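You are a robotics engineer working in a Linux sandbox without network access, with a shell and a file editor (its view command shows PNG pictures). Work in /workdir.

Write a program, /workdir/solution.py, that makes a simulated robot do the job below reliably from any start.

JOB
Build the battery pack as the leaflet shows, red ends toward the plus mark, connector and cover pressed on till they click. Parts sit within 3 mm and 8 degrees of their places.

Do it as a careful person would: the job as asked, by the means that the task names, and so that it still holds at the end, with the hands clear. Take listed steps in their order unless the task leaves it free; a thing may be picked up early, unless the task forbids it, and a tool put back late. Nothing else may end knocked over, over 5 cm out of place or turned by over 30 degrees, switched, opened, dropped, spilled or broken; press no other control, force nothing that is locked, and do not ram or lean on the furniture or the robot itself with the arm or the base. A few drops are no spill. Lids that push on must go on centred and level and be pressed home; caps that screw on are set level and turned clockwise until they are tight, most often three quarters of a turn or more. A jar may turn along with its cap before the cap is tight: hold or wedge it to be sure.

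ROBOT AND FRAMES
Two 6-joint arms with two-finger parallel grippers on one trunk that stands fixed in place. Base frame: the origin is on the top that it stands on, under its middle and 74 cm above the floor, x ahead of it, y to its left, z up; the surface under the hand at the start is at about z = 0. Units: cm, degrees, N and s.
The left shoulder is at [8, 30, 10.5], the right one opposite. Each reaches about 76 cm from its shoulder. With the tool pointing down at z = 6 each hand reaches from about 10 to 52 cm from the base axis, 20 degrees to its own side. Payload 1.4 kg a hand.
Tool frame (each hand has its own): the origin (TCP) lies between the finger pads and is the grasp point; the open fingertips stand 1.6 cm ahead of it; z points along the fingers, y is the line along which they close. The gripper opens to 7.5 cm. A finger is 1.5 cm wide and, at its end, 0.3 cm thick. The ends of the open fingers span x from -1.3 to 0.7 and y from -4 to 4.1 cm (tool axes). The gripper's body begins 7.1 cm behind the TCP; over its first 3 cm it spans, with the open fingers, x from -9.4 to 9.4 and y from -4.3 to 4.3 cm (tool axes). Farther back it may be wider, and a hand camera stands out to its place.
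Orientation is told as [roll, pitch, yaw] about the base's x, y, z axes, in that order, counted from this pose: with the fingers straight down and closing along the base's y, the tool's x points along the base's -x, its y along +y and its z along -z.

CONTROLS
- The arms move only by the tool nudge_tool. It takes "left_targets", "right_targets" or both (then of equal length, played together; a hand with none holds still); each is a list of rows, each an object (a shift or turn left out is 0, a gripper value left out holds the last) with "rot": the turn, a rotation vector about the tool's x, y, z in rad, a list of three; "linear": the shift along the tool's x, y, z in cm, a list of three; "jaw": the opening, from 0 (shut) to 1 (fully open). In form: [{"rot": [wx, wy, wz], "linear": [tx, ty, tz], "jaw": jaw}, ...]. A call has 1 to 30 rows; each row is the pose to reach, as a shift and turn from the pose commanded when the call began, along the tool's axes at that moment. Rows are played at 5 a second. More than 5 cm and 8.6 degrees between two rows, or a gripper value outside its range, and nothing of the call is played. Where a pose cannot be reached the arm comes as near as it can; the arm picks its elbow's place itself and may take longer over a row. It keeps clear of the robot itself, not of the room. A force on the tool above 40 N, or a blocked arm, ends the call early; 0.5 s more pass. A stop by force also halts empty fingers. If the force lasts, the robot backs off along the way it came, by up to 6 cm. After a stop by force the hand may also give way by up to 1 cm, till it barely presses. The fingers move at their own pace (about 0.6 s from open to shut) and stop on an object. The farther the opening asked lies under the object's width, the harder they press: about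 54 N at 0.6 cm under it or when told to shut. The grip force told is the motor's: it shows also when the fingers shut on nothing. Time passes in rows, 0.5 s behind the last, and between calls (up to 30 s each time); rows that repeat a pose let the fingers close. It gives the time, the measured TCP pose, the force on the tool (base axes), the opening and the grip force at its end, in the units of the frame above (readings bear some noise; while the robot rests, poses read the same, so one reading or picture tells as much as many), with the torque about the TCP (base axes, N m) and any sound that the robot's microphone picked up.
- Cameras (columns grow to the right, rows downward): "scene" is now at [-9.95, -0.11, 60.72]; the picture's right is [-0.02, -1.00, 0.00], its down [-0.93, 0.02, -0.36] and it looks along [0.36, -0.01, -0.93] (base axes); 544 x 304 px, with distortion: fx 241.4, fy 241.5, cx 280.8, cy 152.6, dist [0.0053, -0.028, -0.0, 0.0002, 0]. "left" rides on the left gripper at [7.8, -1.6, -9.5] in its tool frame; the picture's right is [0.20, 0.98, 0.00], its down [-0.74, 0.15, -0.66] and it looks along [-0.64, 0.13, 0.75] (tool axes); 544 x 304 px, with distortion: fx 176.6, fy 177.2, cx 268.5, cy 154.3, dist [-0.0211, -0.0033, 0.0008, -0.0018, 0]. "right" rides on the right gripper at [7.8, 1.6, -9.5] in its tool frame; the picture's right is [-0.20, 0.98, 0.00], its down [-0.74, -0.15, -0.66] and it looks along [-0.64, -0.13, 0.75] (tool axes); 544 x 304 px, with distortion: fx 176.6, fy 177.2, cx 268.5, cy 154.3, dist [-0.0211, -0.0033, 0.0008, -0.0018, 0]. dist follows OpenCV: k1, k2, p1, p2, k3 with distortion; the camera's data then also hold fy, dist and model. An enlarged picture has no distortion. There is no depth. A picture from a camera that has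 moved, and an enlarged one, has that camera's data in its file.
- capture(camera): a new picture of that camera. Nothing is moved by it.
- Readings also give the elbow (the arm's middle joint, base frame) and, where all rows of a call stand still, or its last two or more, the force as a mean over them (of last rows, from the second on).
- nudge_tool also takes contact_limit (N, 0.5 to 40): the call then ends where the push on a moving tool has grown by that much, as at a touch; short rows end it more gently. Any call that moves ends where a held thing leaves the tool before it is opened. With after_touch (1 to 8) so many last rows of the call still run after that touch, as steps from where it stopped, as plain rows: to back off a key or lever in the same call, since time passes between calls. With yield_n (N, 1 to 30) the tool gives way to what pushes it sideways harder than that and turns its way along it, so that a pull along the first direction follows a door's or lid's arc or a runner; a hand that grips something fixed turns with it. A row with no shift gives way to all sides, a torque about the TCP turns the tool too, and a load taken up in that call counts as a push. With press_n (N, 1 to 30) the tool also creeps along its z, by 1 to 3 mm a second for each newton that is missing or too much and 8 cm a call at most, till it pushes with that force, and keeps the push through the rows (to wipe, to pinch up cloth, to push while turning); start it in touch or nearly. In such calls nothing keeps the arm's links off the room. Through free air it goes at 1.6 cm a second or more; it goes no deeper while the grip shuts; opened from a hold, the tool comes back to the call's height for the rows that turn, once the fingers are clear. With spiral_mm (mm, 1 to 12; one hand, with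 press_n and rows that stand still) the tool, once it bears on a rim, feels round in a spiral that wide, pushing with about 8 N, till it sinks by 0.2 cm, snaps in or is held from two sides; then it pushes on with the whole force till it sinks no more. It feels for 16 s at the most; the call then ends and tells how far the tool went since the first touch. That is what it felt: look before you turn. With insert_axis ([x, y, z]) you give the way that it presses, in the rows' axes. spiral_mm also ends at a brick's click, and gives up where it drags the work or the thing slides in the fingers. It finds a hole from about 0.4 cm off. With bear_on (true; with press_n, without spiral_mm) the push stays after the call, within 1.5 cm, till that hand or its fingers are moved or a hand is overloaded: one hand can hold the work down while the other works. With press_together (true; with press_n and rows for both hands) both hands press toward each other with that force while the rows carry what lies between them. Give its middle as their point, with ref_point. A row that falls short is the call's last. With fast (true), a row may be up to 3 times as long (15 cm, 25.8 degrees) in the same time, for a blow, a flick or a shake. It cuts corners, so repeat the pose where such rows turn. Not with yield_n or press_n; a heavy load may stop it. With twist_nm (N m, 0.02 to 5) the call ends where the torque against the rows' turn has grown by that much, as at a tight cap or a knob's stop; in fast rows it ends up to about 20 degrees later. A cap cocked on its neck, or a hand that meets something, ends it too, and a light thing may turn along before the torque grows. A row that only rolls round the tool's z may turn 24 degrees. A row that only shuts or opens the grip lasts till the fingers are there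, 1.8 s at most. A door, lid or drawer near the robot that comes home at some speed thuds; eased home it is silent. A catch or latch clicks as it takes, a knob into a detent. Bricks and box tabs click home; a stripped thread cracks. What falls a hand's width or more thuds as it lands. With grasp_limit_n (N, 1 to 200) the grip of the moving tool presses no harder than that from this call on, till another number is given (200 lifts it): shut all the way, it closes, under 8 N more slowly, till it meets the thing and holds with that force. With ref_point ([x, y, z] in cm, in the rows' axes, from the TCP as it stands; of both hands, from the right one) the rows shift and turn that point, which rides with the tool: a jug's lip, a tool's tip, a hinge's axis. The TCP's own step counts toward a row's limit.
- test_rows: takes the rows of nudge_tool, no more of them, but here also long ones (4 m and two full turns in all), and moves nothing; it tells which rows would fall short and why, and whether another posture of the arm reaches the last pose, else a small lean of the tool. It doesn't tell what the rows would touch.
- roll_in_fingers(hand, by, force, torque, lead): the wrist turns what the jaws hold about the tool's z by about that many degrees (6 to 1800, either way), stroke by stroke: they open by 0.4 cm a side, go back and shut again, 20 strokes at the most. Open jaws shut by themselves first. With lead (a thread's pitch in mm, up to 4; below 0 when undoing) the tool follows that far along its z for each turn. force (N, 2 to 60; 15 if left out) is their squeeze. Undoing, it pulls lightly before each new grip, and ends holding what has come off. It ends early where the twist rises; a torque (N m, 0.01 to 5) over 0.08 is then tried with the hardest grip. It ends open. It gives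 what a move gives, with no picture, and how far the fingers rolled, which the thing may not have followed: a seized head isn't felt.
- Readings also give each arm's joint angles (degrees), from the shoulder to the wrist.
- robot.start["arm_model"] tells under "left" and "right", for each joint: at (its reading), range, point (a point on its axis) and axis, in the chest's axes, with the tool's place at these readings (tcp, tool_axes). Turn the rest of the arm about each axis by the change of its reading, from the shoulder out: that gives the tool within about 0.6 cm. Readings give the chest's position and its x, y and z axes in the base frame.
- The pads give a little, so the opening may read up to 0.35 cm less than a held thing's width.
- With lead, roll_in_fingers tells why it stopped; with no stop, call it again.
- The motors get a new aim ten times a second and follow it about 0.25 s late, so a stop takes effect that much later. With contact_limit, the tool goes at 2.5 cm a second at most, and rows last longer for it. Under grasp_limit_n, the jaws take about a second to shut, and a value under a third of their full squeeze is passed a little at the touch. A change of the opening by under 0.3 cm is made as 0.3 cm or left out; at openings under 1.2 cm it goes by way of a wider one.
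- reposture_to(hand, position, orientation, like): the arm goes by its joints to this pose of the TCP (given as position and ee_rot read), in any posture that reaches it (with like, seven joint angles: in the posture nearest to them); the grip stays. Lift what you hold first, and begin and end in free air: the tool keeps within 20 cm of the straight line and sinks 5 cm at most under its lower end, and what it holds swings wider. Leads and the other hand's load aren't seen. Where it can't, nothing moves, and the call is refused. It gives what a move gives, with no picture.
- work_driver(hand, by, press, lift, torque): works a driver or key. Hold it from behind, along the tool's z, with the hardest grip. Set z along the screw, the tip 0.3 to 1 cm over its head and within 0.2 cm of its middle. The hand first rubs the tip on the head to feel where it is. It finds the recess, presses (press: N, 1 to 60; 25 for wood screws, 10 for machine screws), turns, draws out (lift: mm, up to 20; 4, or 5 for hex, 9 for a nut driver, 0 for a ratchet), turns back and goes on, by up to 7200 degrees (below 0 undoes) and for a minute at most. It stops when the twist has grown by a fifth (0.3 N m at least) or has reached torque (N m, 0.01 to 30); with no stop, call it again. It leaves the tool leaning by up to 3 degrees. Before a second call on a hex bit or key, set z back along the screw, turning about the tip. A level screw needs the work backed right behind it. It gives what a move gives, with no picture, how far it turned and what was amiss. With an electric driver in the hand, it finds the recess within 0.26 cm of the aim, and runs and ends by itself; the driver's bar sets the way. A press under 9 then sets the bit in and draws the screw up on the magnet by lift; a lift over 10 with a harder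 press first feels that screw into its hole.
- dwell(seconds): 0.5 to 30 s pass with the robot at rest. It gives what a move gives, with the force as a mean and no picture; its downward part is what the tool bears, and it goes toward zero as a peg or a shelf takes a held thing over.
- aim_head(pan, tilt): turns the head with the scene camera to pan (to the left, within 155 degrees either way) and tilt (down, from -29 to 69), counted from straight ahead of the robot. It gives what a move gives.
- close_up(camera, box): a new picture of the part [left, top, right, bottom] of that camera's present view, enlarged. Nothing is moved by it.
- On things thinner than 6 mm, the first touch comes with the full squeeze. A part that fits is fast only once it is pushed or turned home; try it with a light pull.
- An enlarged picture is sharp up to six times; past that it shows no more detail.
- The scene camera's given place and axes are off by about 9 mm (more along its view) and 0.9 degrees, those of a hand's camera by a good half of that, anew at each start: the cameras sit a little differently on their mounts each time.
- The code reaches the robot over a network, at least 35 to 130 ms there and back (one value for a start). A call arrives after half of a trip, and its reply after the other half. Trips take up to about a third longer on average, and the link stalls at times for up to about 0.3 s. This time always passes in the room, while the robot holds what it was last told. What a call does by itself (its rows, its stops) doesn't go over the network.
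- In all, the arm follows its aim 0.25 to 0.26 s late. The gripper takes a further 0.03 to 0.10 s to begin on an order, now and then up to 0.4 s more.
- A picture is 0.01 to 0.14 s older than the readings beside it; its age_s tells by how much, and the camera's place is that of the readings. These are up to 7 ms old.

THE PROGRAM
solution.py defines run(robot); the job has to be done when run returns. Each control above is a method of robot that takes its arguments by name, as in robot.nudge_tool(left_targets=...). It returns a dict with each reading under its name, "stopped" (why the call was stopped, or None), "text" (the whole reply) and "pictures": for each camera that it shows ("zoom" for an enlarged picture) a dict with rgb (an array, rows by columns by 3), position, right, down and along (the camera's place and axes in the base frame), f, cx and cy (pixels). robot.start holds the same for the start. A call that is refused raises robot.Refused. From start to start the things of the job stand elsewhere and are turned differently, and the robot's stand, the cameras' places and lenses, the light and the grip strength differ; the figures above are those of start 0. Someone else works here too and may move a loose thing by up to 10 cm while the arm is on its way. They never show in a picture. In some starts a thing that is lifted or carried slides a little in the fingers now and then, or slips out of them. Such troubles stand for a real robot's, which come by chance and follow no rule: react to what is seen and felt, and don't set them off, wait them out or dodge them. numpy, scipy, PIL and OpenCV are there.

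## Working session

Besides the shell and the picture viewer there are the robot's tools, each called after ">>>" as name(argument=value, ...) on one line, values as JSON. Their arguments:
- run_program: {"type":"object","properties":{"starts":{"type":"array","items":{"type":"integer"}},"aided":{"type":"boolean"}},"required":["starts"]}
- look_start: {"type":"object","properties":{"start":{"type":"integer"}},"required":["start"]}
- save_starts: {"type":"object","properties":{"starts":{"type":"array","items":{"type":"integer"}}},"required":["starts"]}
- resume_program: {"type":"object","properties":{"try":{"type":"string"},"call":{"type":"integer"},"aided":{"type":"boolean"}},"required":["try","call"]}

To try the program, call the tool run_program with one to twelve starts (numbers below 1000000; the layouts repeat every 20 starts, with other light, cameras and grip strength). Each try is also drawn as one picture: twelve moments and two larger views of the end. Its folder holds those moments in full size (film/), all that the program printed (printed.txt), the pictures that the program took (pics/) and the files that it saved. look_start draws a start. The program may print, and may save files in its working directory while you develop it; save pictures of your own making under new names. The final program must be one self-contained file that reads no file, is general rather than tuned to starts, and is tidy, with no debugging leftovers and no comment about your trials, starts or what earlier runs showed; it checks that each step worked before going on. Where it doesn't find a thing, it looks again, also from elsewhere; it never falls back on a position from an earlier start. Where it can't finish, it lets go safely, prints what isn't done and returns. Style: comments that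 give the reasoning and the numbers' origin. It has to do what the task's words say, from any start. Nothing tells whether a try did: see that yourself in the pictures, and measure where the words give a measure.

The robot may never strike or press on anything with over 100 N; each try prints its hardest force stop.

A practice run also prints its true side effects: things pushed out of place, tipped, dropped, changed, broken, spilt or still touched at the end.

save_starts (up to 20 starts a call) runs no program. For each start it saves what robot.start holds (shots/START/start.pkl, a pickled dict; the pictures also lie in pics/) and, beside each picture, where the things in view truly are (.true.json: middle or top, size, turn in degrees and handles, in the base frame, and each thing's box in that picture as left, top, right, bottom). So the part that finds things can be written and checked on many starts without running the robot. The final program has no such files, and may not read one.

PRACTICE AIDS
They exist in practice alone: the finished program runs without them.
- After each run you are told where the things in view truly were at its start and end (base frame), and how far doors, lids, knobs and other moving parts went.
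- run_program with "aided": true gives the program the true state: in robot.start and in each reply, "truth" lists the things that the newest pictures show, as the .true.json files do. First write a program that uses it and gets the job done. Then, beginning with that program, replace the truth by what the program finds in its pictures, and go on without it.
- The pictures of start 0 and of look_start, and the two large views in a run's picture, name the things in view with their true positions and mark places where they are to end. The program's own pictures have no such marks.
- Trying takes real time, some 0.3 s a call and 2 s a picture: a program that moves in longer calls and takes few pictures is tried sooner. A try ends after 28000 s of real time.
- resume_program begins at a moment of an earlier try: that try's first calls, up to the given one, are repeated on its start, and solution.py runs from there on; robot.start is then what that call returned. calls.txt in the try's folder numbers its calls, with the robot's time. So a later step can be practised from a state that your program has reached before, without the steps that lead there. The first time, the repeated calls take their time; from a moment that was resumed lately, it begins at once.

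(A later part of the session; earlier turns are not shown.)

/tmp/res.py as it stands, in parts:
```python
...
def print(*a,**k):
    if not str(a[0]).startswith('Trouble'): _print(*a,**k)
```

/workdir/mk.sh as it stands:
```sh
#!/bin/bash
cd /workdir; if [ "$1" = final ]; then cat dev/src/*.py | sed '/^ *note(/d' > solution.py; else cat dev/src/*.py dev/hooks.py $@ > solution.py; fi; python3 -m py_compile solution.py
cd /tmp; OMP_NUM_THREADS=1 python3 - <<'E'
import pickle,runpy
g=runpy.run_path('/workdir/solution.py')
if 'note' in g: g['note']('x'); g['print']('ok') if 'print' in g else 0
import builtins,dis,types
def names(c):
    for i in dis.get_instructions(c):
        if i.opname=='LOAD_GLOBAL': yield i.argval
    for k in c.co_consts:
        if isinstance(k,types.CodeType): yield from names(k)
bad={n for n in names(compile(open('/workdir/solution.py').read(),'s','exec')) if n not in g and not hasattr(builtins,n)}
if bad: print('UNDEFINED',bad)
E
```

>>> run_program(starts=[10042,8019,10168], aided=true)

```text
start 10042: the program ran to its end; ended at 775 s after 490 calls; force stops 0; side effects: none; picture: runs/067_start10042/film.png
truly, at the start (base frame, cm): battery cell middle [25.9, 27.5, 1.5], turned 90.0 degrees; battery cell middle [25.9, 22.9, 1.5], turned 90.0 degrees; battery cell middle [25.9, 18.3, 1.5], turned 90.0 degrees; battery cell middle [25.9, 13.7, 1.5], turned 90.0 degrees; battery cell middle [25.9, 9.1, 1.5], turned 90.0 degrees; battery cell middle [26.2, 2.2, 1.4], turned 90.0 degrees; blue contact plate middle [25.9, -11.9, 1.4], turned -90.0 degrees; white contact plate middle [25.9, -1.5, 1.4], turned -90.0 degrees; white contact plate middle [25.9, -17.1, 1.4], turned -90.0 degrees; red contact plate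 middle [25.9, -6.7, 1.4], turned -90.0 degrees; protection board middle [37.7, -15.1, 0.9], turned 0.0 degrees; battery connector middle [51.6, -5.5, 0.8], turned -139.0 degrees; battery cover middle [48.5, 14.1, 0.6], turned -82.0 degrees; lid hinge middle [38.9, 41.0, 1.4], turned 0.0 degrees; coin cell middle [31.4, 38.0, 1.0], turned -90.0 degrees; port board middle [31.4, 43.5, 1.3], turned -90.0 degrees
truly, at the end (base frame, cm): battery cell middle [36.7, 4.9, 2.1], turned 0.0 degrees; battery connector middle [38.3, -7.3, 2.0], turned 90.0 degrees; battery cover middle [38.3, 5.0, 2.8], turned -90.0 degrees; memory stick middle [24.6, 55.0, 1.0], turned -90.0 degrees; memory stick middle [24.6, 44.8, 1.0], turned -90.0 degrees; radio card middle [31.4, 50.0, 1.0], turned -90.0 degrees; processor middle [31.4, 56.8, 1.0], turned 0.0 degrees; port board middle [31.4, 43.5, 1.3], turned -90.0 degrees; coin cell middle [31.4, 38.0, 1.0], turned -90.0 degrees; speaker middle [38.9, 52.3, 1.4], turned -90.0 degrees; lid hinge middle [38.9, 46.0, 1.4], turned 0.0 degrees; speaker middle [38.9, 57.5, 1.4], turned -90.0 degrees; lid hinge middle [38.9, 41.0, 1.4], turned 0.0 degrees; flat battery middle [47.4, 51.0, 1.3], turned -90.0 degrees
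The pack is built.

start 8019: the program ran to its end; ended at 694 s after 504 calls; force stops 0; side effects: none; picture: runs/067_start8019/film.png
truly, at the start (base frame, cm): battery cell middle [20.9, 17.5, 1.5], turned 90.0 degrees; battery cell middle [20.9, 12.9, 1.5], turned 90.0 degrees; battery cell middle [20.9, 8.3, 1.5], turned 90.0 degrees; battery cell middle [20.9, 3.7, 1.5], turned 90.0 degrees; battery cell middle [20.9, -0.9, 1.5], turned 90.0 degrees; battery cell middle [20.9, -5.5, 1.5], turned 90.0 degrees; blue contact plate middle [20.9, -21.9, 1.4], turned -90.0 degrees; white contact plate middle [20.9, -11.5, 1.4], turned -90.0 degrees; white contact plate middle [20.9, -27.1, 1.4], turned -90.0 degrees; red contact plate middle [20.9, -16.7, 1.4], turned -90.0 degrees; protection board middle [1.8, -13.0, 0.9], turned -32.0 degrees; battery connector middle [38.5, -33.7, 0.8], turned 22.0 degrees; battery cover middle [43.4, 17.9, 0.7], turned -94.0 degrees; lid hinge middle [33.9, 31.0, 1.4], turned 0.0 degrees; lid hinge middle [33.9, 36.0, 1.4], turned 0.0 degrees; flat battery middle [42.4, 41.0, 1.3], turned -90.0 degrees
truly, at the end (base frame, cm): battery connector middle [33.3, -17.3, 2.0], turned 90.0 degrees; battery cover middle [33.3, -5.0, 2.8], turned -90.0 degrees; memory stick middle [19.6, 45.0, 1.0], turned -90.0 degrees; processor middle [26.4, 46.8, 1.0], turned 0.0 degrees; radio card middle [26.4, 40.0, 1.0], turned -90.0 degrees; memory stick middle [19.6, 34.8, 1.0], turned -90.0 degrees; speaker middle [33.9, 47.5, 1.4], turned -90.0 degrees; speaker middle [33.9, 42.3, 1.4], turned -90.0 degrees; port board middle [26.4, 33.5, 1.3], turned -90.0 degrees; lid hinge middle [33.9, 36.0, 1.4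], turned 0.0 degrees; coin cell middle [26.4, 28.0, 1.0], turned -90.0 degrees; lid hinge middle [33.9, 31.0, 1.4], turned 0.0 degrees; flat battery middle [42.4, 41.0, 1.3], turned -90.0 degrees
The pack is built.

start 10168: the program ran to its end; ended at 719 s after 527 calls; force stops 0; side effects: none; picture: runs/067_start10168/film.png
truly, at the start (base frame, cm): battery cell middle [25.9, 12.5, 1.5], turned 90.0 degrees; battery cell middle [25.9, 7.9, 1.5], turned 90.0 degrees; battery cell middle [25.9, 3.3, 1.5], turned 90.0 degrees; battery cell middle [25.9, -1.3, 1.5], turned 90.0 degrees; battery cell middle [25.9, -5.9, 1.5], turned 90.0 degrees; battery cell middle [25.9, -10.5, 1.5], turned 90.0 degrees; blue contact plate middle [25.9, -26.9, 1.4], turned -90.0 degrees; white contact plate middle [25.9, -16.5, 1.4], turned -90.0 degrees; white contact plate middle [25.9, -32.1, 1.4], turned -90.0 degrees; red contact plate middle [25.9, -21.7, 1.4], turned -90.0 degrees; protection board middle [31.6, -39.7, 0.9], turned 166.0 degrees; battery connector middle [51.6, -22.3, 0.8], turned -7.0 degrees; battery cover middle [48.0, -5.2, 0.6], turned 82.0 degrees; lid hinge middle [38.9, 31.0, 1.4], turned 0.0 degrees; lid hinge middle [38.9, 26.0, 1.4], turned 0.0 degrees; speaker middle [38.9, 37.3, 1.4], turned -90.0 degrees
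truly, at the end (base frame, cm): battery connector middle [38.3, -22.3, 2.0], turned 89.0 degrees; battery cover middle [38.3, -10.0, 2.8], turned -90.0 degrees; memory stick middle [24.6, 40.0, 1.0], turned -90.0 degrees; processor middle [31.4, 41.8, 1.0], turned 0.0 degrees; radio card middle [31.4, 35.0, 1.0], turned -90.0 degrees; memory stick middle [24.6, 29.8, 1.0], turned -90.0 degrees; speaker middle [38.9, 42.5, 1.4], turned -90.0 degrees; speaker middle [38.9, 37.3, 1.4], turned -90.0 degrees; port board middle [31.4, 28.5, 1.3], turned -90.0 degrees; lid hinge middle [38.9, 31.0, 1.4], turned 0.0 degrees; coin cell middle [31.4, 23.0, 1.0], turned -90.0 degrees; lid hinge middle [38.9, 26.0, 1.4], turned 0.0 degrees; flat battery middle [47.4, 36.0, 1.3], turned -90.0 degrees
The pack is built.
```

```bash
cd /workdir && awk -F'[][]' '$2>=50 && $2<=110' runs/067_start10042/notes.txt | cut -c1-170 | head -40; ls runs/066_start10042/pics | head -60 | tr '\n' ' '
```

```text
[50]    fit136 fitted jig q0.84 n1012 [ 0.16 -0.07 -0.12  0.1   0.15  0.    0.01]
[54]    fit138 fitted jig q0.74 n975 [-0.04  0.   -0.07 -0.03  0.02  0.08  0.01]
[54]    touch 0.17
[56] plan right board [ -0.54 -20.13   0.9 ] grasp [-3.13  0.    1.79] [ 0.28 -0.   -0.96] seat [2.4 0.  2.1]
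[56] pick right board t=97
[58]    identify board [(0.28, -0.5, -20.2), (0.13, -2.6, -20.2)]
[58]    sighted [0.62, 0.63] [-0.01 -0.04 -0.   -0.    0.44 -0.82]
[62]    last board q0.68 n175 [-0.24  0.08  0.    0.01  0.72  0.22]
[64]    sound -0.17
[67]    gap 0 -> 0.36 59.0
[68]    load q0.75 [-0.16  0.02  0.   -0.01  0.   -0.31] 
[69] place right board t=111
[71]    fit158 fitted jig q0.86 n1098 [-0.11  0.17  0.01  0.18  0.22  0.22  0.01]
[71]    load q0.44 [ 0.02  0.   -0.    0.   -0.   -0.02] 
[71]    miss [0.26 0.24 2.25]
[74]    fit162 fitted jig q0.86 n957 [ 0.01 -0.04  0.02  0.06 -0.   -0.07  0.01]
[74]    load q0.58 [-0.01 -0.    0.    0.    0.   -0.  ] 
[74]    miss [0.01 0.01 0.11]
[77] left [-0.   -0.05  0.15  0.43 -0.38  0.28] 0 0
[78]    gap 1.25 -> 1.26 0.1
[81]    fit166 fitted jig q0.77 n1395 [-0.02  0.    0.02 -0.03 -0.14 -0.02  0.01]
[81]    fit168 looks_seated board q0.52 n130 [ 0.02  0.   -0.02  0.01  0.96  0.03 -0.02]
[81] seated board [-0.    0.02 -0.02 -0.96  0.01  0.03] 0.52
[81] plan left blue plate [-12.24 -16.98   1.4 ] grasp [0.3  0.   1.78] [ 0.  0. -1.] seat [-0.36 10.65  2.1 ]
[81] pick left blue plate t=127
[85]    identify blue plate [(0.46, -12.6, -17.1)]
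[85]    sighted [0.84, 0.84] [ -0.39  -0.14   0.     0.61   0.03 179.39]
[90]    last blue plate q0.51 n94 [-0.09  0.07  0.   -0.    0.26 -0.28]
[92]    sound 0.35
[95]    gap 0 -> 0.28 58.8
[96]    load q0.53 [-0.09 -0.06 -0.   -0.   -0.   -0.02] 
[97] place left blue plate t=147
[99]    fit174 fitted jig q0.76 n1018 [ 0.09  0.01 -0.1   0.26  0.27  0.14  0.01]
[99]    load q0.47 [-0.01  0.    0.   -0.    0.   -0.01] 
[99]    miss [0.04 0.05 1.97]
[102]    fit178 fitted jig q0.76 n981 [-0.03 -0.03  0.01  0.03  0.12  0.    0.01]
[102]    load q0.47 [-0.01  0.01  0.   -0.    0.   -0.01] 
[102]    miss [0.01 0.01 0.02]
[105] left [-0.03 -0.08  0.03 -0.48  0.04  0.25] 0 0
[106]    gap 1.19 -> 1.2 0.0
000_left.json 000_left.png 000_right.json 000_right.png 000_scene.json 000_scene.png 008_zoom.json 008_zoom.png 009_zoom.json 009_zoom.png 010_zoom.json 010_zoom.png 011_zoom.json 011_zoom.png 012_zoom.json 012_zoom.png 013_zoom.json 013_zoom.png 014_zoom.json 014_zoom.png 015_zoom.json 015_zoom.png 016_zoom.json 016_zoom.png 017_zoom.json 017_zoom.png 021_zoom.json 021_zoom.png 023_zoom.json 023_zoom.png 024_zoom.json 024_zoom.png 025_zoom.json 025_zoom.png 027_zoom.json 027_zoom.png 030_zoom.json 030_zoom.png 032_zoom.json 032_zoom.png 035_zoom.json 035_zoom.png 041_zoom.json 041_zoom.png 049_zoom.json 049_zoom.png 051_zoom.json 051_zoom.png 052_zoom.json 052_zoom.png 053_zoom.json 053_zoom.png 055_zoom.json 055_zoom.png 058_zoom.json 058_zoom.png 060_zoom.json 060_zoom.png 063_zoom.json 063_zoom.png 
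```

```bash
cd /workdir && ls runs/066_start10042/pics/*.png | sed -n 24,50p | xargs -n1 basename | tr '\n' ' '; python3 - <<'E'
import glob,cv2,numpy as np
fs=sorted(glob.glob('/workdir/runs/066_start10042/pics/*zoom.png'))
fs=[f for f in fs if 58<=int(f.split('/')[-1][:3])<=130][:12]
ims=[]
for f in fs:
    im=cv2.resize(cv2.imread(f),(544,304));cv2.putText(im,f.split('/')[-1][:3],(5,20),0,.7,(0,0,255),2);ims.append(im)
while len(ims)%3: ims.append(ims[0]*0)
cv2.imwrite('/tmp/o.png',np.vstack([np.hstack(ims[i:i+3]) for i in range(0,len(ims),3)]))
E
```

```text
051_zoom.png 052_zoom.png 053_zoom.png 055_zoom.png 058_zoom.png 060_zoom.png 063_zoom.png 067_zoom.png 073_zoom.png 077_zoom.png 084_zoom.png 088_zoom.png 092_zoom.png 105_zoom.png 117_zoom.png 130_zoom.png 144_zoom.png 147_zoom.png 155_zoom.png 158_zoom.png 169_zoom.png 180_zoom.png 189_zoom.png 197_zoom.png 208_zoom.png 219_zoom.png 222_zoom.png 
```

View /tmp/o.png

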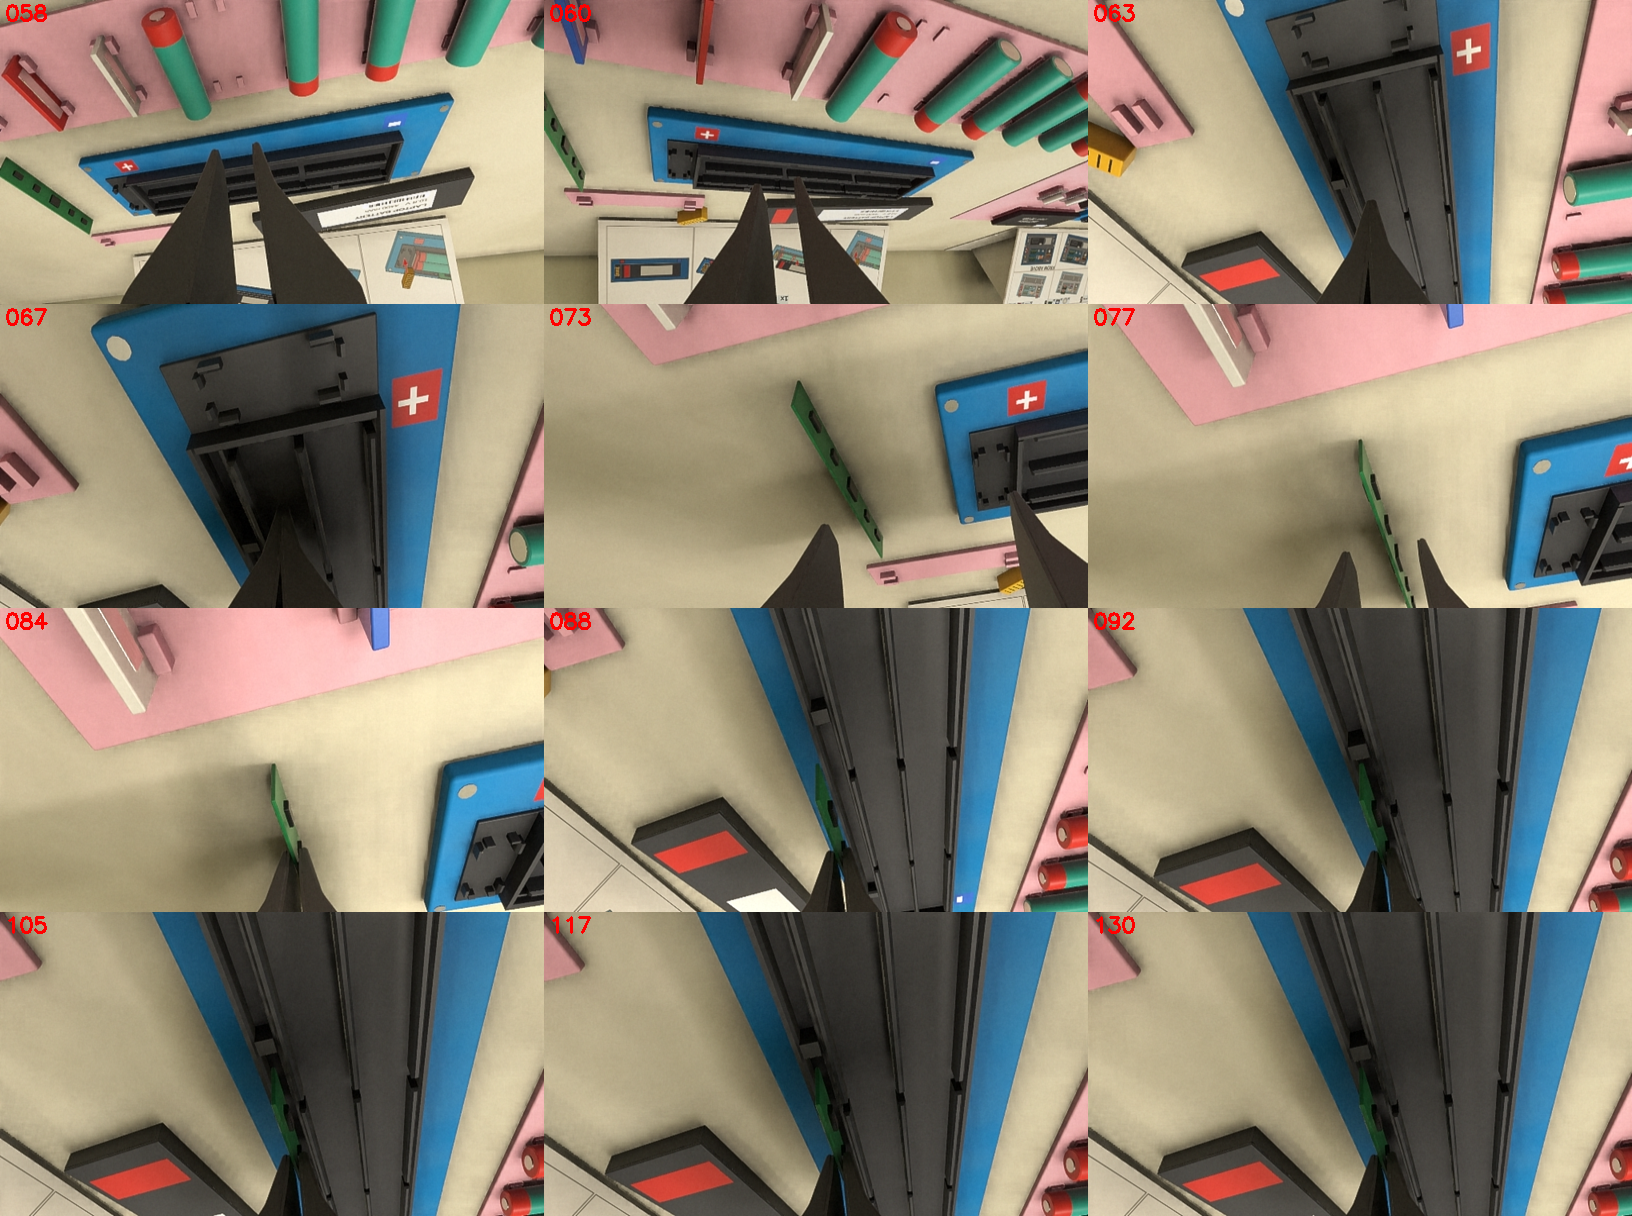

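```bash
cd /workdir && cat > solution.py <<'E'
def run(robot):
    for r in (robot.start, robot.capture(camera="right")):
        print(r.get("right_position"), r.get("right_ee_rot"), r.get("right_wrist_force"))
        for t in r.get("truth", []):
            if "board" in str(t) and "protection" in str(t): print(t)
E
```

```text
(no output)
```

>>> resume_program(try="066_start10042", call=85, aided=true)

```text
start 10042: the program ran to its end; ended at 146 s after 1 calls; force stops 0; side effects: pack board is still touched; picture: runs/068_start10042/film.png
truly, at the start (base frame, cm): battery cell middle [25.9, 27.5, 1.5], turned 90.0 degrees; battery cell middle [25.9, 22.9, 1.5], turned 90.0 degrees; battery cell middle [25.9, 18.3, 1.5], turned 90.0 degrees; battery cell middle [25.9, 13.7, 1.5], turned 90.0 degrees; battery cell middle [25.9, 9.1, 1.5], turned 90.0 degrees; battery cell middle [26.2, 2.2, 1.4], turned 90.0 degrees; blue contact plate middle [25.9, -11.9, 1.4], turned -90.0 degrees; white contact plate middle [25.9, -1.5, 1.4], turned -90.0 degrees; white contact plate middle [25.9, -17.1, 1.4], turned -90.0 degrees; red contact plate middle [25.9, -6.7, 1.4], turned -90.0 degrees; protection board middle [37.7, -15.1, 0.9], turned 0.0 degrees; battery connector middle [51.6, -5.5, 0.8], turned -139.0 degrees; battery cover middle [48.5, 14.1, 0.6], turned -82.0 degrees; lid hinge middle [38.9, 41.0, 1.4], turned 0.0 degrees; coin cell middle [31.4, 38.0, 1.0], turned -90.0 degrees; port board middle [31.4, 43.5, 1.3], turned -90.0 degrees
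truly, at the end (base frame, cm): battery cell middle [25.9, 27.5, 1.5], turned 90.0 degrees; battery cell middle [25.9, 22.9, 1.5], turned 90.0 degrees; battery cell middle [25.9, 18.3, 1.5], turned 90.0 degrees; battery cell middle [25.9, 13.7, 1.5], turned 90.0 degrees; battery cell middle [25.9, 9.1, 1.5], turned 90.0 degrees; battery cell middle [26.2, 2.2, 1.4], turned 90.0 degrees; blue contact plate middle [25.9, -11.9, 1.4], turned -90.0 degrees; white contact plate middle [25.9, -1.5, 1.4], turned -90.0 degrees; white contact plate middle [25.9, -17.1, 1.4], turned -90.0 degrees; red contact plate middle [25.9, -6.7, 1.4], turned -90.0 degrees; protection board middle [40.7, 5.1, 3.0], turned 89.0 degrees; battery connector middle [51.6, -5.5, 0.8], turned -139.0 degrees; battery cover middle [48.5, 14.1, 0.6], turned -82.0 degrees; memory stick middle [24.6, 55.0, 1.0], turned -90.0 degrees; memory stick middle [24.6, 44.8, 1.0], turned -90.0 degrees; radio card middle [31.4, 50.0, 1.0], turned -90.0 degrees
[40.68, 2.02, 4.88] [1.0, -15.3, 88.3] [-1.6, -0.2, -0.6]
{'name': 'protection board', 'centre': [40.7, 5.1, 3.0], 'size': [12.0, 0.5, 1.8], 'yaw': 89.0, 'tilt': 1, 'foot_top_z': [1.9, 4.0]}
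None None None
{'name': 'protection board', 'centre': [40.7, 5.1, 3.0], 'size': [12.0, 0.5, 1.8], 'yaw': 89.0, 'tilt': 1, 'foot_top_z': [1.9, 4.0]}
```

```bash
cd /workdir && sed -n 85,240p runs/066_start10042/calls.txt | grep reposture | tr '\n' ' '
```

```text
85 145.7 s reposture_to 95 157.6 s reposture_to 107 171.6 s reposture_to 119 185.4 s reposture_to 129 196.8 s reposture_to 142 211.3 s reposture_to 152 223.1 s reposture_to 160 232.8 s reposture_to 168 242.5 s reposture_to 178 254.3 s reposture_to 188 266.3 s reposture_to 203 282.8 s reposture_to 211 298.4 s reposture_to 232 338.6 s reposture_to 
```

>>> resume_program(try="066_start10042", call=107, aided=true)

```text
start 10042: the program ran to its end; ended at 172 s after 1 calls; force stops 0; side effects: pack board is still touched; picture: runs/069_start10042/film.png
truly, at the start (base frame, cm): battery cell middle [25.9, 27.5, 1.5], turned 90.0 degrees; battery cell middle [25.9, 22.9, 1.5], turned 90.0 degrees; battery cell middle [25.9, 18.3, 1.5], turned 90.0 degrees; battery cell middle [25.9, 13.7, 1.5], turned 90.0 degrees; battery cell middle [25.9, 9.1, 1.5], turned 90.0 degrees; battery cell middle [26.2, 2.2, 1.4], turned 90.0 degrees; blue contact plate middle [25.9, -11.9, 1.4], turned -90.0 degrees; white contact plate middle [25.9, -1.5, 1.4], turned -90.0 degrees; white contact plate middle [25.9, -17.1, 1.4], turned -90.0 degrees; red contact plate middle [25.9, -6.7, 1.4], turned -90.0 degrees; protection board middle [37.7, -15.1, 0.9], turned 0.0 degrees; battery connector middle [51.6, -5.5, 0.8], turned -139.0 degrees; battery cover middle [48.5, 14.1, 0.6], turned -82.0 degrees; lid hinge middle [38.9, 41.0, 1.4], turned 0.0 degrees; coin cell middle [31.4, 38.0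, 1.0], turned -90.0 degrees; port board middle [31.4, 43.5, 1.3], turned -90.0 degrees
truly, at the end (base frame, cm): battery cell middle [25.9, 27.5, 1.5], turned 90.0 degrees; battery cell middle [25.9, 22.9, 1.5], turned 90.0 degrees; battery cell middle [25.9, 18.3, 1.5], turned 90.0 degrees; battery cell middle [25.9, 13.7, 1.5], turned 90.0 degrees; battery cell middle [25.9, 9.1, 1.5], turned 90.0 degrees; battery cell middle [26.2, 2.2, 1.4], turned 90.0 degrees; blue contact plate middle [25.9, -11.9, 1.4], turned -90.0 degrees; white contact plate middle [25.9, -1.5, 1.4], turned -90.0 degrees; white contact plate middle [25.9, -17.1, 1.4], turned -90.0 degrees; red contact plate middle [25.9, -6.7, 1.4], turned -90.0 degrees; protection board middle [40.8, 4.8, 3.1], turned 89.0 degrees; battery connector middle [51.6, -5.5, 0.8], turned -139.0 degrees; battery cover middle [48.5, 14.1, 0.6], turned -82.0 degrees; memory stick middle [24.6, 55.0, 1.0], turned -90.0 degrees; memory stick middle [24.6, 44.8, 1.0], turned -90.0 degrees; radio card middle [31.4, 50.0, 1.0], turned -90.0 degrees
[40.77, 1.79, 5.1] [1.2, -15.2, 88.5] [-0.5, 0.4, -1.3]
{'name': 'protection board', 'centre': [40.8, 4.8, 3.1], 'size': [12.0, 0.5, 1.8], 'yaw': 89.0, 'tilt': 1, 'foot_top_z': [2.1, 4.1]}
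None None None
{'name': 'protection board', 'centre': [40.8, 4.8, 3.1], 'size': [12.0, 0.5, 1.8], 'yaw': 89.0, 'tilt': 1, 'foot_top_z': [2.1, 4.1]}
```

>>> resume_program(try="066_start10042", call=119, aided=true)

```text
start 10042: the program ran to its end; ended at 186 s after 1 calls; force stops 0; side effects: pack board is still touched; picture: runs/070_start10042/film.png
truly, at the start (base frame, cm): battery cell middle [25.9, 27.5, 1.5], turned 90.0 degrees; battery cell middle [25.9, 22.9, 1.5], turned 90.0 degrees; battery cell middle [25.9, 18.3, 1.5], turned 90.0 degrees; battery cell middle [25.9, 13.7, 1.5], turned 90.0 degrees; battery cell middle [25.9, 9.1, 1.5], turned 90.0 degrees; battery cell middle [26.2, 2.2, 1.4], turned 90.0 degrees; blue contact plate middle [25.9, -11.9, 1.4], turned -90.0 degrees; white contact plate middle [25.9, -1.5, 1.4], turned -90.0 degrees; white contact plate middle [25.9, -17.1, 1.4], turned -90.0 degrees; red contact plate middle [25.9, -6.7, 1.4], turned -90.0 degrees; protection board middle [37.7, -15.1, 0.9], turned 0.0 degrees; battery connector middle [51.6, -5.5, 0.8], turned -139.0 degrees; battery cover middle [48.5, 14.1, 0.6], turned -82.0 degrees; lid hinge middle [38.9, 41.0, 1.4], turned 0.0 degrees; coin cell middle [31.4, 38.0, 1.0], turned -90.0 degrees; port board middle [31.4, 43.5, 1.3], turned -90.0 degrees
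truly, at the end (base frame, cm): battery cell middle [25.9, 27.5, 1.5], turned 90.0 degrees; battery cell middle [25.9, 22.9, 1.5], turned 90.0 degrees; battery cell middle [25.9, 18.3, 1.5], turned 90.0 degrees; battery cell middle [25.9, 13.7, 1.5], turned 90.0 degrees; battery cell middle [25.9, 9.1, 1.5], turned 90.0 degrees; battery cell middle [26.2, 2.2, 1.4], turned 90.0 degrees; blue contact plate middle [25.9, -11.9, 1.4], turned -90.0 degrees; white contact plate middle [25.9, -1.5, 1.4], turned -90.0 degrees; white contact plate middle [25.9, -17.1, 1.4], turned -90.0 degrees; red contact plate middle [25.9, -6.7, 1.4], turned -90.0 degrees; protection board middle [40.7, 5.5, 2.9], turned 90.0 degrees; battery connector middle [51.6, -5.5, 0.8], turned -139.0 degrees; battery cover middle [48.5, 14.1, 0.6], turned -82.0 degrees; memory stick middle [24.6, 55.0, 1.0], turned -90.0 degrees; memory stick middle [24.6, 44.8, 1.0], turned -90.0 degrees; radio card middle [31.4, 50.0, 1.0], turned -90.0 degrees
[40.87, 2.3, 4.8] [1.6, -15.8, 88.5] [-2.5, -0.6, -1.8]
{'name': 'protection board', 'centre': [40.7, 5.5, 2.9], 'size': [12.0, 0.5, 1.8], 'yaw': 90.0, 'tilt': 2, 'foot_top_z': [1.8, 4.0]}
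None None None
{'name': 'protection board', 'centre': [40.7, 5.5, 2.9], 'size': [12.0, 0.5, 1.8], 'yaw': 90.0, 'tilt': 2, 'foot_top_z': [1.8, 4.0]}
```

```bash
cd /workdir && cp dev/final_a.py solution.py && cat dev/drop.py
```

```text
# induced drops: my own hand opens at a chosen phase, once for a seat
TROUBLES=45
_DROP=dict(done=set(),phase=None,n=0,last=0,trouble=0); _PHASES=globals().get('_PHASES',('lift','mid','mid','end','trim','trim'))
_REPEAT=globals().get('_REPEAT',1)
_WHICH=globals().get('_WHICH',None)
_pl=Job.plan
def _pp(self,*a,**k):
    r=_pl(self,*a,**k); D=_DROP; D['job']=self
    if 'rng' not in D: D['rng']=np.random.default_rng(int(abs(self.rig.base[0,3])*1e4)+globals().get('_SEED',0))
    key=(len(self.open),sum(k[0]==len(self.open) for k in D['done'])%_REPEAT); D['phase']=None
    if key not in D['done'] and (not _WHICH or any(w in r[1].kind.name for w in _WHICH)) and (r[1].kind is not CELL or D['rng'].random()<.6 or D['done'].add(key)):
        D['phase']=D['rng'].choice(_PHASES); D['key']=key
    return r
Job.plan=_pp
_c2=Rig.call
def _cc(self,name,**k):
    D=_DROP
    if name=='nudge_tool' and D['phase']:
        arm=[a for a in self.arms if a.load and a.side+'_targets' in k]
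        names=[f.name for f in traceback.extract_stack()]
        rows=k[arm[0].side+'_targets'] if arm else None
        at=None
        if arm and 'jaw' not in rows[0]:
            if D['phase']=='lift' and 'rise' in names: at=min(1,len(rows)-1)
            if D['phase']=='mid' and 'swing' in names: at=int(D['rng'].integers(len(rows)))
            if D['phase']=='end' and 'swing' in names and len(rows)<30: at=len(rows)-1
            if D['phase']=='trim' and 'trim' in names: at=len(rows)-1
        if at is not None:
            note('DROP',arm[0].load.kind.name,D['phase'],at,len(rows)); D['done'].add(D['key']); D['phase']=None; D['trouble']=D['fh']=0
            rows=rows[:min(at+1,28)]; rows[-1]={**rows[-1],'jaw':min(1,(arm[0].gap+1.2)/7.5)}; rows+=[rows[-1]]*2
            r=_c2(self,name,**{**k,arm[0].side+'_targets':rows[-30:]}); r=dict(r); r['stopped']='dropped'; return r
    return _c2(self,name,**k)
Rig.call=_cc
_fh=Job.retrieve
def _rt(self):
    D=_DROP
    if len(self.open)!=D['last']: D['last']=len(self.open);D['trouble']=0
    D['trouble']+=1
    if D['trouble']>4: raise RuntimeError('stuck')
    _fh(self)
Job.retrieve=_rt
_frh=Job.free_hands
def _f2(self):
    D=_DROP; D['fh']=D.get('fh',0)+1 if D.get('fhk')==len(self.open) else 0; D['fhk']=len(self.open)
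    if D['fh']>12: raise RuntimeError('stuck2')
    _frh(self)
Job.free_hands=_f2
_print=print
def print(*a,**k):
    if not str(a[0]).startswith('Trouble'): _print(*a,**k)
```

```bash
cd /workdir && echo "_WHICH=('white',)" > /tmp/w.py && ./mk.sh /tmp/w.py dev/drop.py
```

```text
ok
```

>>> run_program(starts=[8033,8034,8037,8038,8024,8025,8027,8030], aided=true)

```text
start 8033: the program ran to its end; ended at 790 s after 545 calls; force stops 0; side effects: none; picture: runs/071_start8033/film.png
truly, at the start (base frame, cm): battery cell middle [25.9, 27.5, 1.5], turned 90.0 degrees; battery cell middle [25.9, 22.9, 1.5], turned 90.0 degrees; battery cell middle [25.9, 18.3, 1.5], turned 90.0 degrees; battery cell middle [25.9, 13.7, 1.5], turned 90.0 degrees; battery cell middle [25.9, 9.1, 1.5], turned 90.0 degrees; battery cell middle [25.6, 2.6, 1.4], turned 86.0 degrees; blue contact plate middle [25.9, -11.9, 1.4], turned -90.0 degrees; white contact plate middle [25.9, -17.1, 1.4], turned -90.0 degrees; red contact plate middle [25.9, -6.7, 1.4], turned -90.0 degrees; protection board middle [36.4, -21.8, 0.9], turned -100.0 degrees; battery connector middle [26.9, -28.6, 0.8], turned 124.0 degrees; battery cover middle [48.3, 15.2, 0.6], turned -89.0 degrees; lid hinge middle [38.9, 41.0, 1.4], turned 0.0 degrees; coin cell middle [31.4, 38.0, 1.0], turned -90.0 degrees; port board middle [31.4, 43.5, 1.3], turned -90.0 degrees; lid hinge middle [38.9, 46.0, 1.4], turned 0.0 degrees
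truly, at the end (base frame, cm): battery cell middle [39.1, 5.0, 2.1], turned 0.0 degrees; battery connector middle [38.3, -7.3, 2.0], turned 90.0 degrees; battery cover middle [38.3, 5.0, 2.8], turned -90.0 degrees; memory stick middle [24.6, 55.0, 1.0], turned -90.0 degrees; memory stick middle [24.6, 44.8, 1.0], turned -90.0 degrees; radio card middle [31.4, 50.0, 1.0], turned -90.0 degrees; processor middle [31.4, 56.8, 1.0], turned 0.0 degrees; port board middle [31.4, 43.5, 1.3], turned -90.0 degrees; coin cell middle [31.4, 38.0, 1.0], turned -90.0 degrees; speaker middle [38.9, 52.3, 1.4], turned -90.0 degrees; lid hinge middle [38.9, 46.0, 1.4], turned 0.0 degrees; speaker middle [38.9, 57.5, 1.4], turned -90.0 degrees; lid hinge middle [38.9, 41.0, 1.4], turned 0.0 degrees; flat battery middle [47.4, 51.0, 1.3], turned -90.0 degrees
The pack is built.

start 8034: the program ran to its end; ended at 1131 s after 751 calls; force stops 0; side effects: none; picture: runs/071_start8034/film.png
truly, at the start (base frame, cm): battery cell middle [20.9, 17.5, 1.5], turned 90.0 degrees; battery cell middle [20.9, 12.9, 1.5], turned 90.0 degrees; battery cell middle [20.9, 8.3, 1.5], turned 90.0 degrees; battery cell middle [20.9, 3.7, 1.5], turned 90.0 degrees; battery cell middle [20.9, -0.9, 1.5], turned 90.0 degrees; battery cell middle [20.9, -5.5, 1.5], turned 90.0 degrees; blue contact plate middle [20.9, -21.9, 1.4], turned -90.0 degrees; white contact plate middle [20.9, -11.5, 1.4], turned -90.0 degrees; white contact plate middle [20.9, -27.1, 1.4], turned -90.0 degrees; red contact plate middle [20.9, -16.7, 1.4], turned -90.0 degrees; protection board middle [23.0, -37.6, 0.9], turned 90.0 degrees; battery connector middle [33.6, -24.5, 0.8],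 turned 101.0 degrees; battery cover middle [41.2, 12.6, 0.6], turned -90.0 degrees; lid hinge middle [33.9, 31.0, 1.4], turned 0.0 degrees; lid hinge middle [33.9, 36.0, 1.4], turned 0.0 degrees; flat battery middle [42.4, 41.0, 1.3], turned -90.0 degrees
truly, at the end (base frame, cm): battery connector middle [33.3, -17.3, 2.0], turned 90.0 degrees; battery cover middle [33.3, -5.0, 2.8], turned -90.0 degrees; memory stick middle [19.6, 45.0, 1.0], turned -90.0 degrees; processor middle [26.4, 46.8, 1.0], turned 0.0 degrees; radio card middle [26.4, 40.0, 1.0], turned -90.0 degrees; memory stick middle [19.6, 34.8, 1.0], turned -90.0 degrees; speaker middle [33.9, 47.5, 1.4], turned -90.0 degrees; speaker middle [33.9, 42.3, 1.4], turned -90.0 degrees; port board middle [26.4, 33.5, 1.3], turned -90.0 degrees; lid hinge middle [33.9, 36.0, 1.4], turned 0.0 degrees; coin cell middle [26.4, 28.0, 1.0], turned -90.0 degrees; lid hinge middle [33.9, 31.0, 1.4], turned 0.0 degrees; flat battery middle [42.4, 41.0, 1.3], turned -90.0 degrees
The pack is built.

start 8037: the program ran to its end; ended at 854 s after 574 calls; force stops 0; side effects: none; picture: runs/071_start8037/film.png
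truly, at the start (base frame, cm): battery cell middle [25.9, 22.5, 1.5], turned 90.0 degrees; battery cell middle [25.9, 17.9, 1.5], turned 90.0 degrees; battery cell middle [25.9, 13.3, 1.5], turned 90.0 degrees; battery cell middle [25.9, 8.7, 1.5], turned 90.0 degrees; battery cell middle [25.8, 4.1, 1.5], turned 90.0 degrees; battery cell middle [26.3, -2.8, 1.4], turned 92.0 degrees; blue contact plate middle [25.9, -16.9, 1.4], turned -90.0 degrees; white contact plate middle [25.9, -6.5, 1.4], turned -90.0 degrees; white contact plate middle [25.9, -22.1, 1.4], turned -90.0 degrees; red contact plate middle [25.9, -11.7, 1.4], turned -90.0 degrees; protection board middle [43.9, -25.7, 0.9], turned -87.0 degrees; battery connector middle [34.0, -18.7, 0.8], turned -13.0 degrees; battery cover middle [48.5, 13.1, 0.6], turned -88.0 degrees; lid hinge middle [38.9, 36.0, 1.4], turned 0.0 degrees; coin cell middle [31.4, 33.0, 1.0], turned -90.0 degrees; lid hinge middle [38.9, 41.0, 1.4], turned 0.0 degrees
truly, at the end (base frame, cm): battery connector middle [38.3, -12.3, 2.0], turned -91.0 degrees; battery cover middle [38.3, 0.0, 2.8], turned -90.0 degrees; memory stick middle [24.6, 50.0, 1.0], turned -90.0 degrees; processor middle [31.4, 51.8, 1.0], turned 0.0 degrees; memory stick middle [24.6, 39.8, 1.0], turned -90.0 degrees; radio card middle [31.4, 45.0, 1.0], turned -90.0 degrees; port board middle [31.4, 38.5, 1.3], turned -90.0 degrees; speaker middle [38.9, 52.5, 1.4], turned -90.0 degrees; speaker middle [38.9, 47.3, 1.4], turned -90.0 degrees; coin cell middle [31.4, 33.0, 1.0], turned -90.0 degrees; lid hinge middle [38.9, 41.0, 1.4], turned 0.0 degrees; lid hinge middle [38.9, 36.0, 1.4], turned 0.0 degrees; flat battery middle [47.4,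 46.0, 1.3], turned -90.0 degrees
The pack is built.

start 8038: the program ran to its end; ended at 854 s after 616 calls; force stops 0; side effects: none; picture: runs/071_start8038/film.png
truly, at the start (base frame, cm): battery cell middle [25.9, 32.5, 1.5], turned 90.0 degrees; battery cell middle [25.9, 27.9, 1.5], turned 90.0 degrees; battery cell middle [26.4, 23.3, 1.5], turned 90.0 degrees; battery cell middle [25.9, 18.7, 1.5], turned 90.0 degrees; battery cell middle [25.9, 14.1, 1.5], turned 90.0 degrees; battery cell middle [26.0, 6.6, 1.4], turned 91.0 degrees; blue contact plate middle [25.9, -6.9, 1.4], turned -90.0 degrees; white contact plate middle [25.9, -12.1, 1.4], turned -90.0 degrees; protection board middle [28.6, -22.6, 0.9], turned -45.0 degrees; battery connector middle [18.2, -0.1, 0.8], turned 27.0 degrees; battery cover middle [46.3, 22.9, 0.6], turned -73.0 degrees; coin cell middle [31.4, 43.0, 1.0], turned -90.0 degrees; lid hinge middle [38.9, 46.0, 1.4], turned 0.0 degrees; port board middle [31.4, 48.5, 1.3], turned -90.0 degrees; lid hinge middle [38.9, 51.0, 1.4], turned 0.0 degrees; memory stick middle [24.6, 49.8, 1.0], turned -90.0 degrees
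truly, at the end (base frame, cm): battery cell middle [38.9, 10.1, 2.1], turned 0.0 degrees; battery cell middle [38.9, 17.0, 2.1], turned -180.0 degrees; battery connector middle [38.3, -2.3, 2.0], turned 90.0 degrees; battery cover middle [38.3, 10.0, 2.8], turned -90.0 degrees; memory stick middle [24.6, 49.8, 1.0], turned -90.0 degrees; port board middle [31.4, 48.5, 1.3], turned -90.0 degrees; radio card middle [31.4, 55.0, 1.0], turned -90.0 degrees; coin cell middle [31.4, 43.0, 1.0], turned -90.0 degrees; processor middle [31.4, 61.8, 1.0], turned 0.0 degrees; lid hinge middle [38.9, 51.0, 1.4], turned 0.0 degrees; lid hinge middle [38.9, 46.0, 1.4], turned 0.0 degrees; speaker middle [38.9, 57.3, 1.4], turned -90.0 degrees; speaker middle [38.9, 62.5, 1.4], turned -90.0 degrees; flat battery middle [47.4, 56.0, 1.3], turned -90.0 degrees
The pack is built.

start 8024: the program ran to its end; ended at 1333 s after 632 calls; force stops 0; side effects: none; picture: runs/071_start8024/film.png
truly, at the start (base frame, cm): battery cell middle [25.9, 22.5, 1.5], turned 90.0 degrees; battery cell middle [25.9, 17.9, 1.5], turned 90.0 degrees; battery cell middle [25.9, 13.3, 1.5], turned 90.0 degrees; battery cell middle [25.9, 8.7, 1.5], turned 90.0 degrees; battery cell middle [25.9, 4.1, 1.5], turned 90.0 degrees; battery cell middle [26.0, -2.7, 1.4], turned 91.0 degrees; blue contact plate middle [25.9, -16.9, 1.4], turned -90.0 degrees; white contact plate middle [25.9, -22.1, 1.4], turned -90.0 degrees; red contact plate middle [25.9, -11.7, 1.4], turned -90.0 degrees; protection board middle [30.1, -30.4, 0.9], turned -137.0 degrees; battery connector middle [43.8, -20.3, 0.8], turned 152.0 degrees; battery cover middle [47.7, 15.3, 0.6], turned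 -85.0 degrees; lid hinge middle [38.9, 36.0, 1.4], turned 0.0 degrees; coin cell middle [31.4, 33.0, 1.0], turned -90.0 degrees; lid hinge middle [38.9, 41.0, 1.4], turned 0.0 degrees; port board middle [31.4, 38.5, 1.3], turned -90.0 degrees
truly, at the end (base frame, cm): battery cell middle [25.9, 13.3, 1.5], turned 90.0 degrees; battery cell middle [25.9, 8.7, 1.5], turned 90.0 degrees; battery cell middle [25.9, 4.1, 1.5], turned 90.0 degrees; battery cell middle [26.0, -2.7, 1.4], turned 91.0 degrees; blue contact plate middle [37.8, 10.7, 2.1], turned 91.0 degrees; white contact plate middle [36.9, 3.6, 2.7], turned 89.0 degrees; white contact plate middle [37.8, -3.6, 2.1], turned -90.0 degrees; red contact plate middle [25.9, -11.7, 1.4], turned -90.0 degrees; protection board middle [40.7, 0.1, 2.1], turned -90.0 degrees; battery connector middle [43.8, -20.3, 0.8], turned 152.0 degrees; battery cover middle [47.7, 15.3, 0.6], turned -85.0 degrees; coin cell middle [31.4, 33.0, 1.0], turned -90.0 degrees; port board middle [31.4, 38.5, 1.3], turned -90.0 degrees; lid hinge middle [38.9, 36.0, 1.4], turned 0.0 degrees; radio card middle [31.4, 45.0, 1.0], turned -90.0 degrees; memory stick middle [24.6, 50.0, 1.0], turned -90.0 degrees
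RuntimeError('stuck2')

start 8025: the program ran to its end; ended at 1041 s after 693 calls; force stops 0; side effects: none; picture: runs/071_start8025/film.png
truly, at the start (base frame, cm): battery cell middle [25.9, 27.5, 1.5], turned 90.0 degrees; battery cell middle [25.9, 22.9, 1.5], turned 90.0 degrees; battery cell middle [25.9, 18.3, 1.5], turned 90.0 degrees; battery cell middle [25.9, 13.7, 1.5], turned 90.0 degrees; battery cell middle [25.9, 9.1, 1.5], turned 90.0 degrees; battery cell middle [25.5, 4.5, 1.5], turned 90.0 degrees; blue contact plate middle [25.9, -11.9, 1.4], turned -90.0 degrees; white contact plate middle [25.9, -1.5, 1.4], turned -90.0 degrees; white contact plate middle [25.9, -17.1, 1.4], turned -90.0 degrees; red contact plate middle [25.9, -6.7, 1.4], turned -90.0 degrees; protection board middle [42.7, -18.4, 0.9], turned 102.0 degrees; battery connector middle [35.9, -18.4, 0.8], turned -87.0 degrees; battery cover middle [47.6, 18.2, 0.6], turned -85.0 degrees; lid hinge middle [38.9, 41.0, 1.4], turned 0.0 degrees; coin cell middle [31.4, 38.0, 1.0], turned -90.0 degrees; port board middle [31.4, 43.5, 1.3], turned -90.0 degrees
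truly, at the end (base frame, cm): battery connector middle [38.3, -7.3, 2.0], turned -90.0 degrees; battery cover middle [38.3, 5.0, 2.8], turned -90.0 degrees; memory stick middle [24.6, 55.0, 1.0], turned -90.0 degrees; memory stick middle [24.6, 44.8, 1.0], turned -90.0 degrees; radio card middle [31.4, 50.0, 1.0], turned -90.0 degrees; processor middle [31.4, 56.8, 1.0], turned 0.0 degrees; port board middle [31.4, 43.5, 1.3], turned -90.0 degrees; coin cell middle [31.4, 38.0, 1.0], turned -90.0 degrees; speaker middle [38.9, 52.3, 1.4], turned -90.0 degrees; lid hinge middle [38.9, 46.0, 1.4], turned 0.0 degrees; speaker middle [38.9, 57.5, 1.4], turned -90.0 degrees; lid hinge middle [38.9, 41.0, 1.4], turned 0.0 degrees; flat battery middle [47.4, 51.0, 1.3], turned -90.0 degrees
The pack is built.

start 8027: the program ran to its end; ended at 583 s after 344 calls; force stops 0; side effects: none; picture: runs/071_start8027/film.png
truly, at the start (base frame, cm): battery cell middle [25.9, 12.5, 1.5], turned 90.0 degrees; battery cell middle [25.9, 7.9, 1.5], turned 90.0 degrees; battery cell middle [25.9, 3.3, 1.5], turned 90.0 degrees; battery cell middle [25.9, -1.3, 1.5], turned 90.0 degrees; battery cell middle [25.9, -5.9, 1.5], turned 90.0 degrees; battery cell middle [25.9, -10.5, 1.5], turned 90.0 degrees; blue contact plate middle [25.9, -26.9, 1.4], turned -90.0 degrees; white contact plate middle [25.9, -16.5, 1.4], turned -90.0 degrees; white contact plate middle [25.9, -32.1, 1.4], turned -90.0 degrees; red contact plate middle [25.9, -21.7, 1.4], turned -90.0 degrees; protection board middle [40.0, -38.7, 0.9], turned 41.0 degrees; battery connector middle [17.6, -11.9, 0.8], turned -51.0 degrees; battery cover middle [46.9, 5.7, 0.6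], turned -80.0 degrees; lid hinge middle [38.9, 31.0, 1.4], turned 0.0 degrees; lid hinge middle [38.9, 26.0, 1.4], turned 0.0 degrees; speaker middle [38.9, 37.3, 1.4], turned -90.0 degrees
truly, at the end (base frame, cm): battery cell middle [25.9, 12.5, 1.5], turned 90.0 degrees; battery cell middle [25.9, 7.9, 1.5], turned 90.0 degrees; battery cell middle [25.9, 3.3, 1.5], turned 90.0 degrees; battery cell middle [25.9, -1.3, 1.5], turned 90.0 degrees; battery cell middle [25.9, -5.9, 1.5], turned 90.0 degrees; battery cell middle [25.9, -10.5, 1.5], turned 90.0 degrees; white contact plate middle [38.7, 9.9, 0.2], turned -178.0 degrees; red contact plate middle [25.9, -21.7, 1.4], turned -90.0 degrees; protection board middle [40.7, -10.0, 2.1], turned 90.0 degrees; battery connector middle [17.6, -11.9, 0.8], turned -51.0 degrees; battery cover middle [46.9, 5.7, 0.6], turned -80.0 degrees; memory stick middle [24.6, 40.0, 1.0], turned -90.0 degrees; processor middle [31.4, 41.8, 1.0], turned 0.0 degrees; radio card middle [31.4, 35.0, 1.0], turned -90.0 degrees; memory stick middle [24.6, 29.8, 1.0], turned -90.0 degrees; speaker middle [38.9, 42.5, 1.4], turned -90.0 degrees
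RuntimeError('stuck')

start 8030: the program ran to its end; ended at 939 s after 604 calls; force stops 0; side effects: none; picture: runs/071_start8030/film.png
truly, at the start (base frame, cm): battery cell middle [20.9, 17.5, 1.5], turned 90.0 degrees; battery cell middle [20.9, 12.9, 1.5], turned 90.0 degrees; battery cell middle [21.3, 8.3, 1.5], turned 90.0 degrees; battery cell middle [20.9, 3.7, 1.5], turned 90.0 degrees; battery cell middle [20.9, -0.9, 1.5], turned 90.0 degrees; battery cell middle [20.9, -5.5, 1.5], turned 90.0 degrees; blue contact plate middle [20.9, -21.9, 1.4], turned -90.0 degrees; white contact plate middle [20.9, -11.5, 1.4], turned -90.0 degrees; white contact plate middle [20.9, -27.1, 1.4], turned -90.0 degrees; red contact plate middle [20.9, -16.7, 1.4], turned -90.0 degrees; protection board middle [34.1, -25.4, 0.9], turned 1.0 degrees; battery connector middle [26.9, -33.5, 0.8], turned -146.0 degrees; battery cover middle [42.2, 6.8, 0.6], turned -86.0 degrees; lid hinge middle [33.9, 31.0, 1.4], turned 0.0 degrees; lid hinge middle [33.9, 36.0, 1.4], turned 0.0 degrees; flat battery middle [42.4, 41.0, 1.3], turned -90.0 degrees
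truly, at the end (base frame, cm): battery connector middle [33.3, -17.3, 2.0], turned -90.0 degrees; battery cover middle [33.3, -5.0, 2.8], turned -90.0 degrees; memory stick middle [19.6, 45.0, 1.0], turned -90.0 degrees; processor middle [26.4, 46.8, 1.0], turned 0.0 degrees; radio card middle [26.4, 40.0, 1.0], turned -90.0 degrees; memory stick middle [19.6, 34.8, 1.0], turned -90.0 degrees; speaker middle [33.9, 47.5, 1.4], turned -90.0 degrees; speaker middle [33.9, 42.3, 1.4], turned -90.0 degrees; port board middle [26.4, 33.5, 1.3], turned -90.0 degrees; lid hinge middle [33.9, 36.0, 1.4], turned 0.0 degrees; coin cell middle [26.4, 28.0, 1.0], turned -90.0 degrees; lid hinge middle [33.9, 31.0, 1.4], turned 0.0 degrees; flat battery middle [42.4, 41.0, 1.3], turned -90.0 degrees
The pack is built.
```

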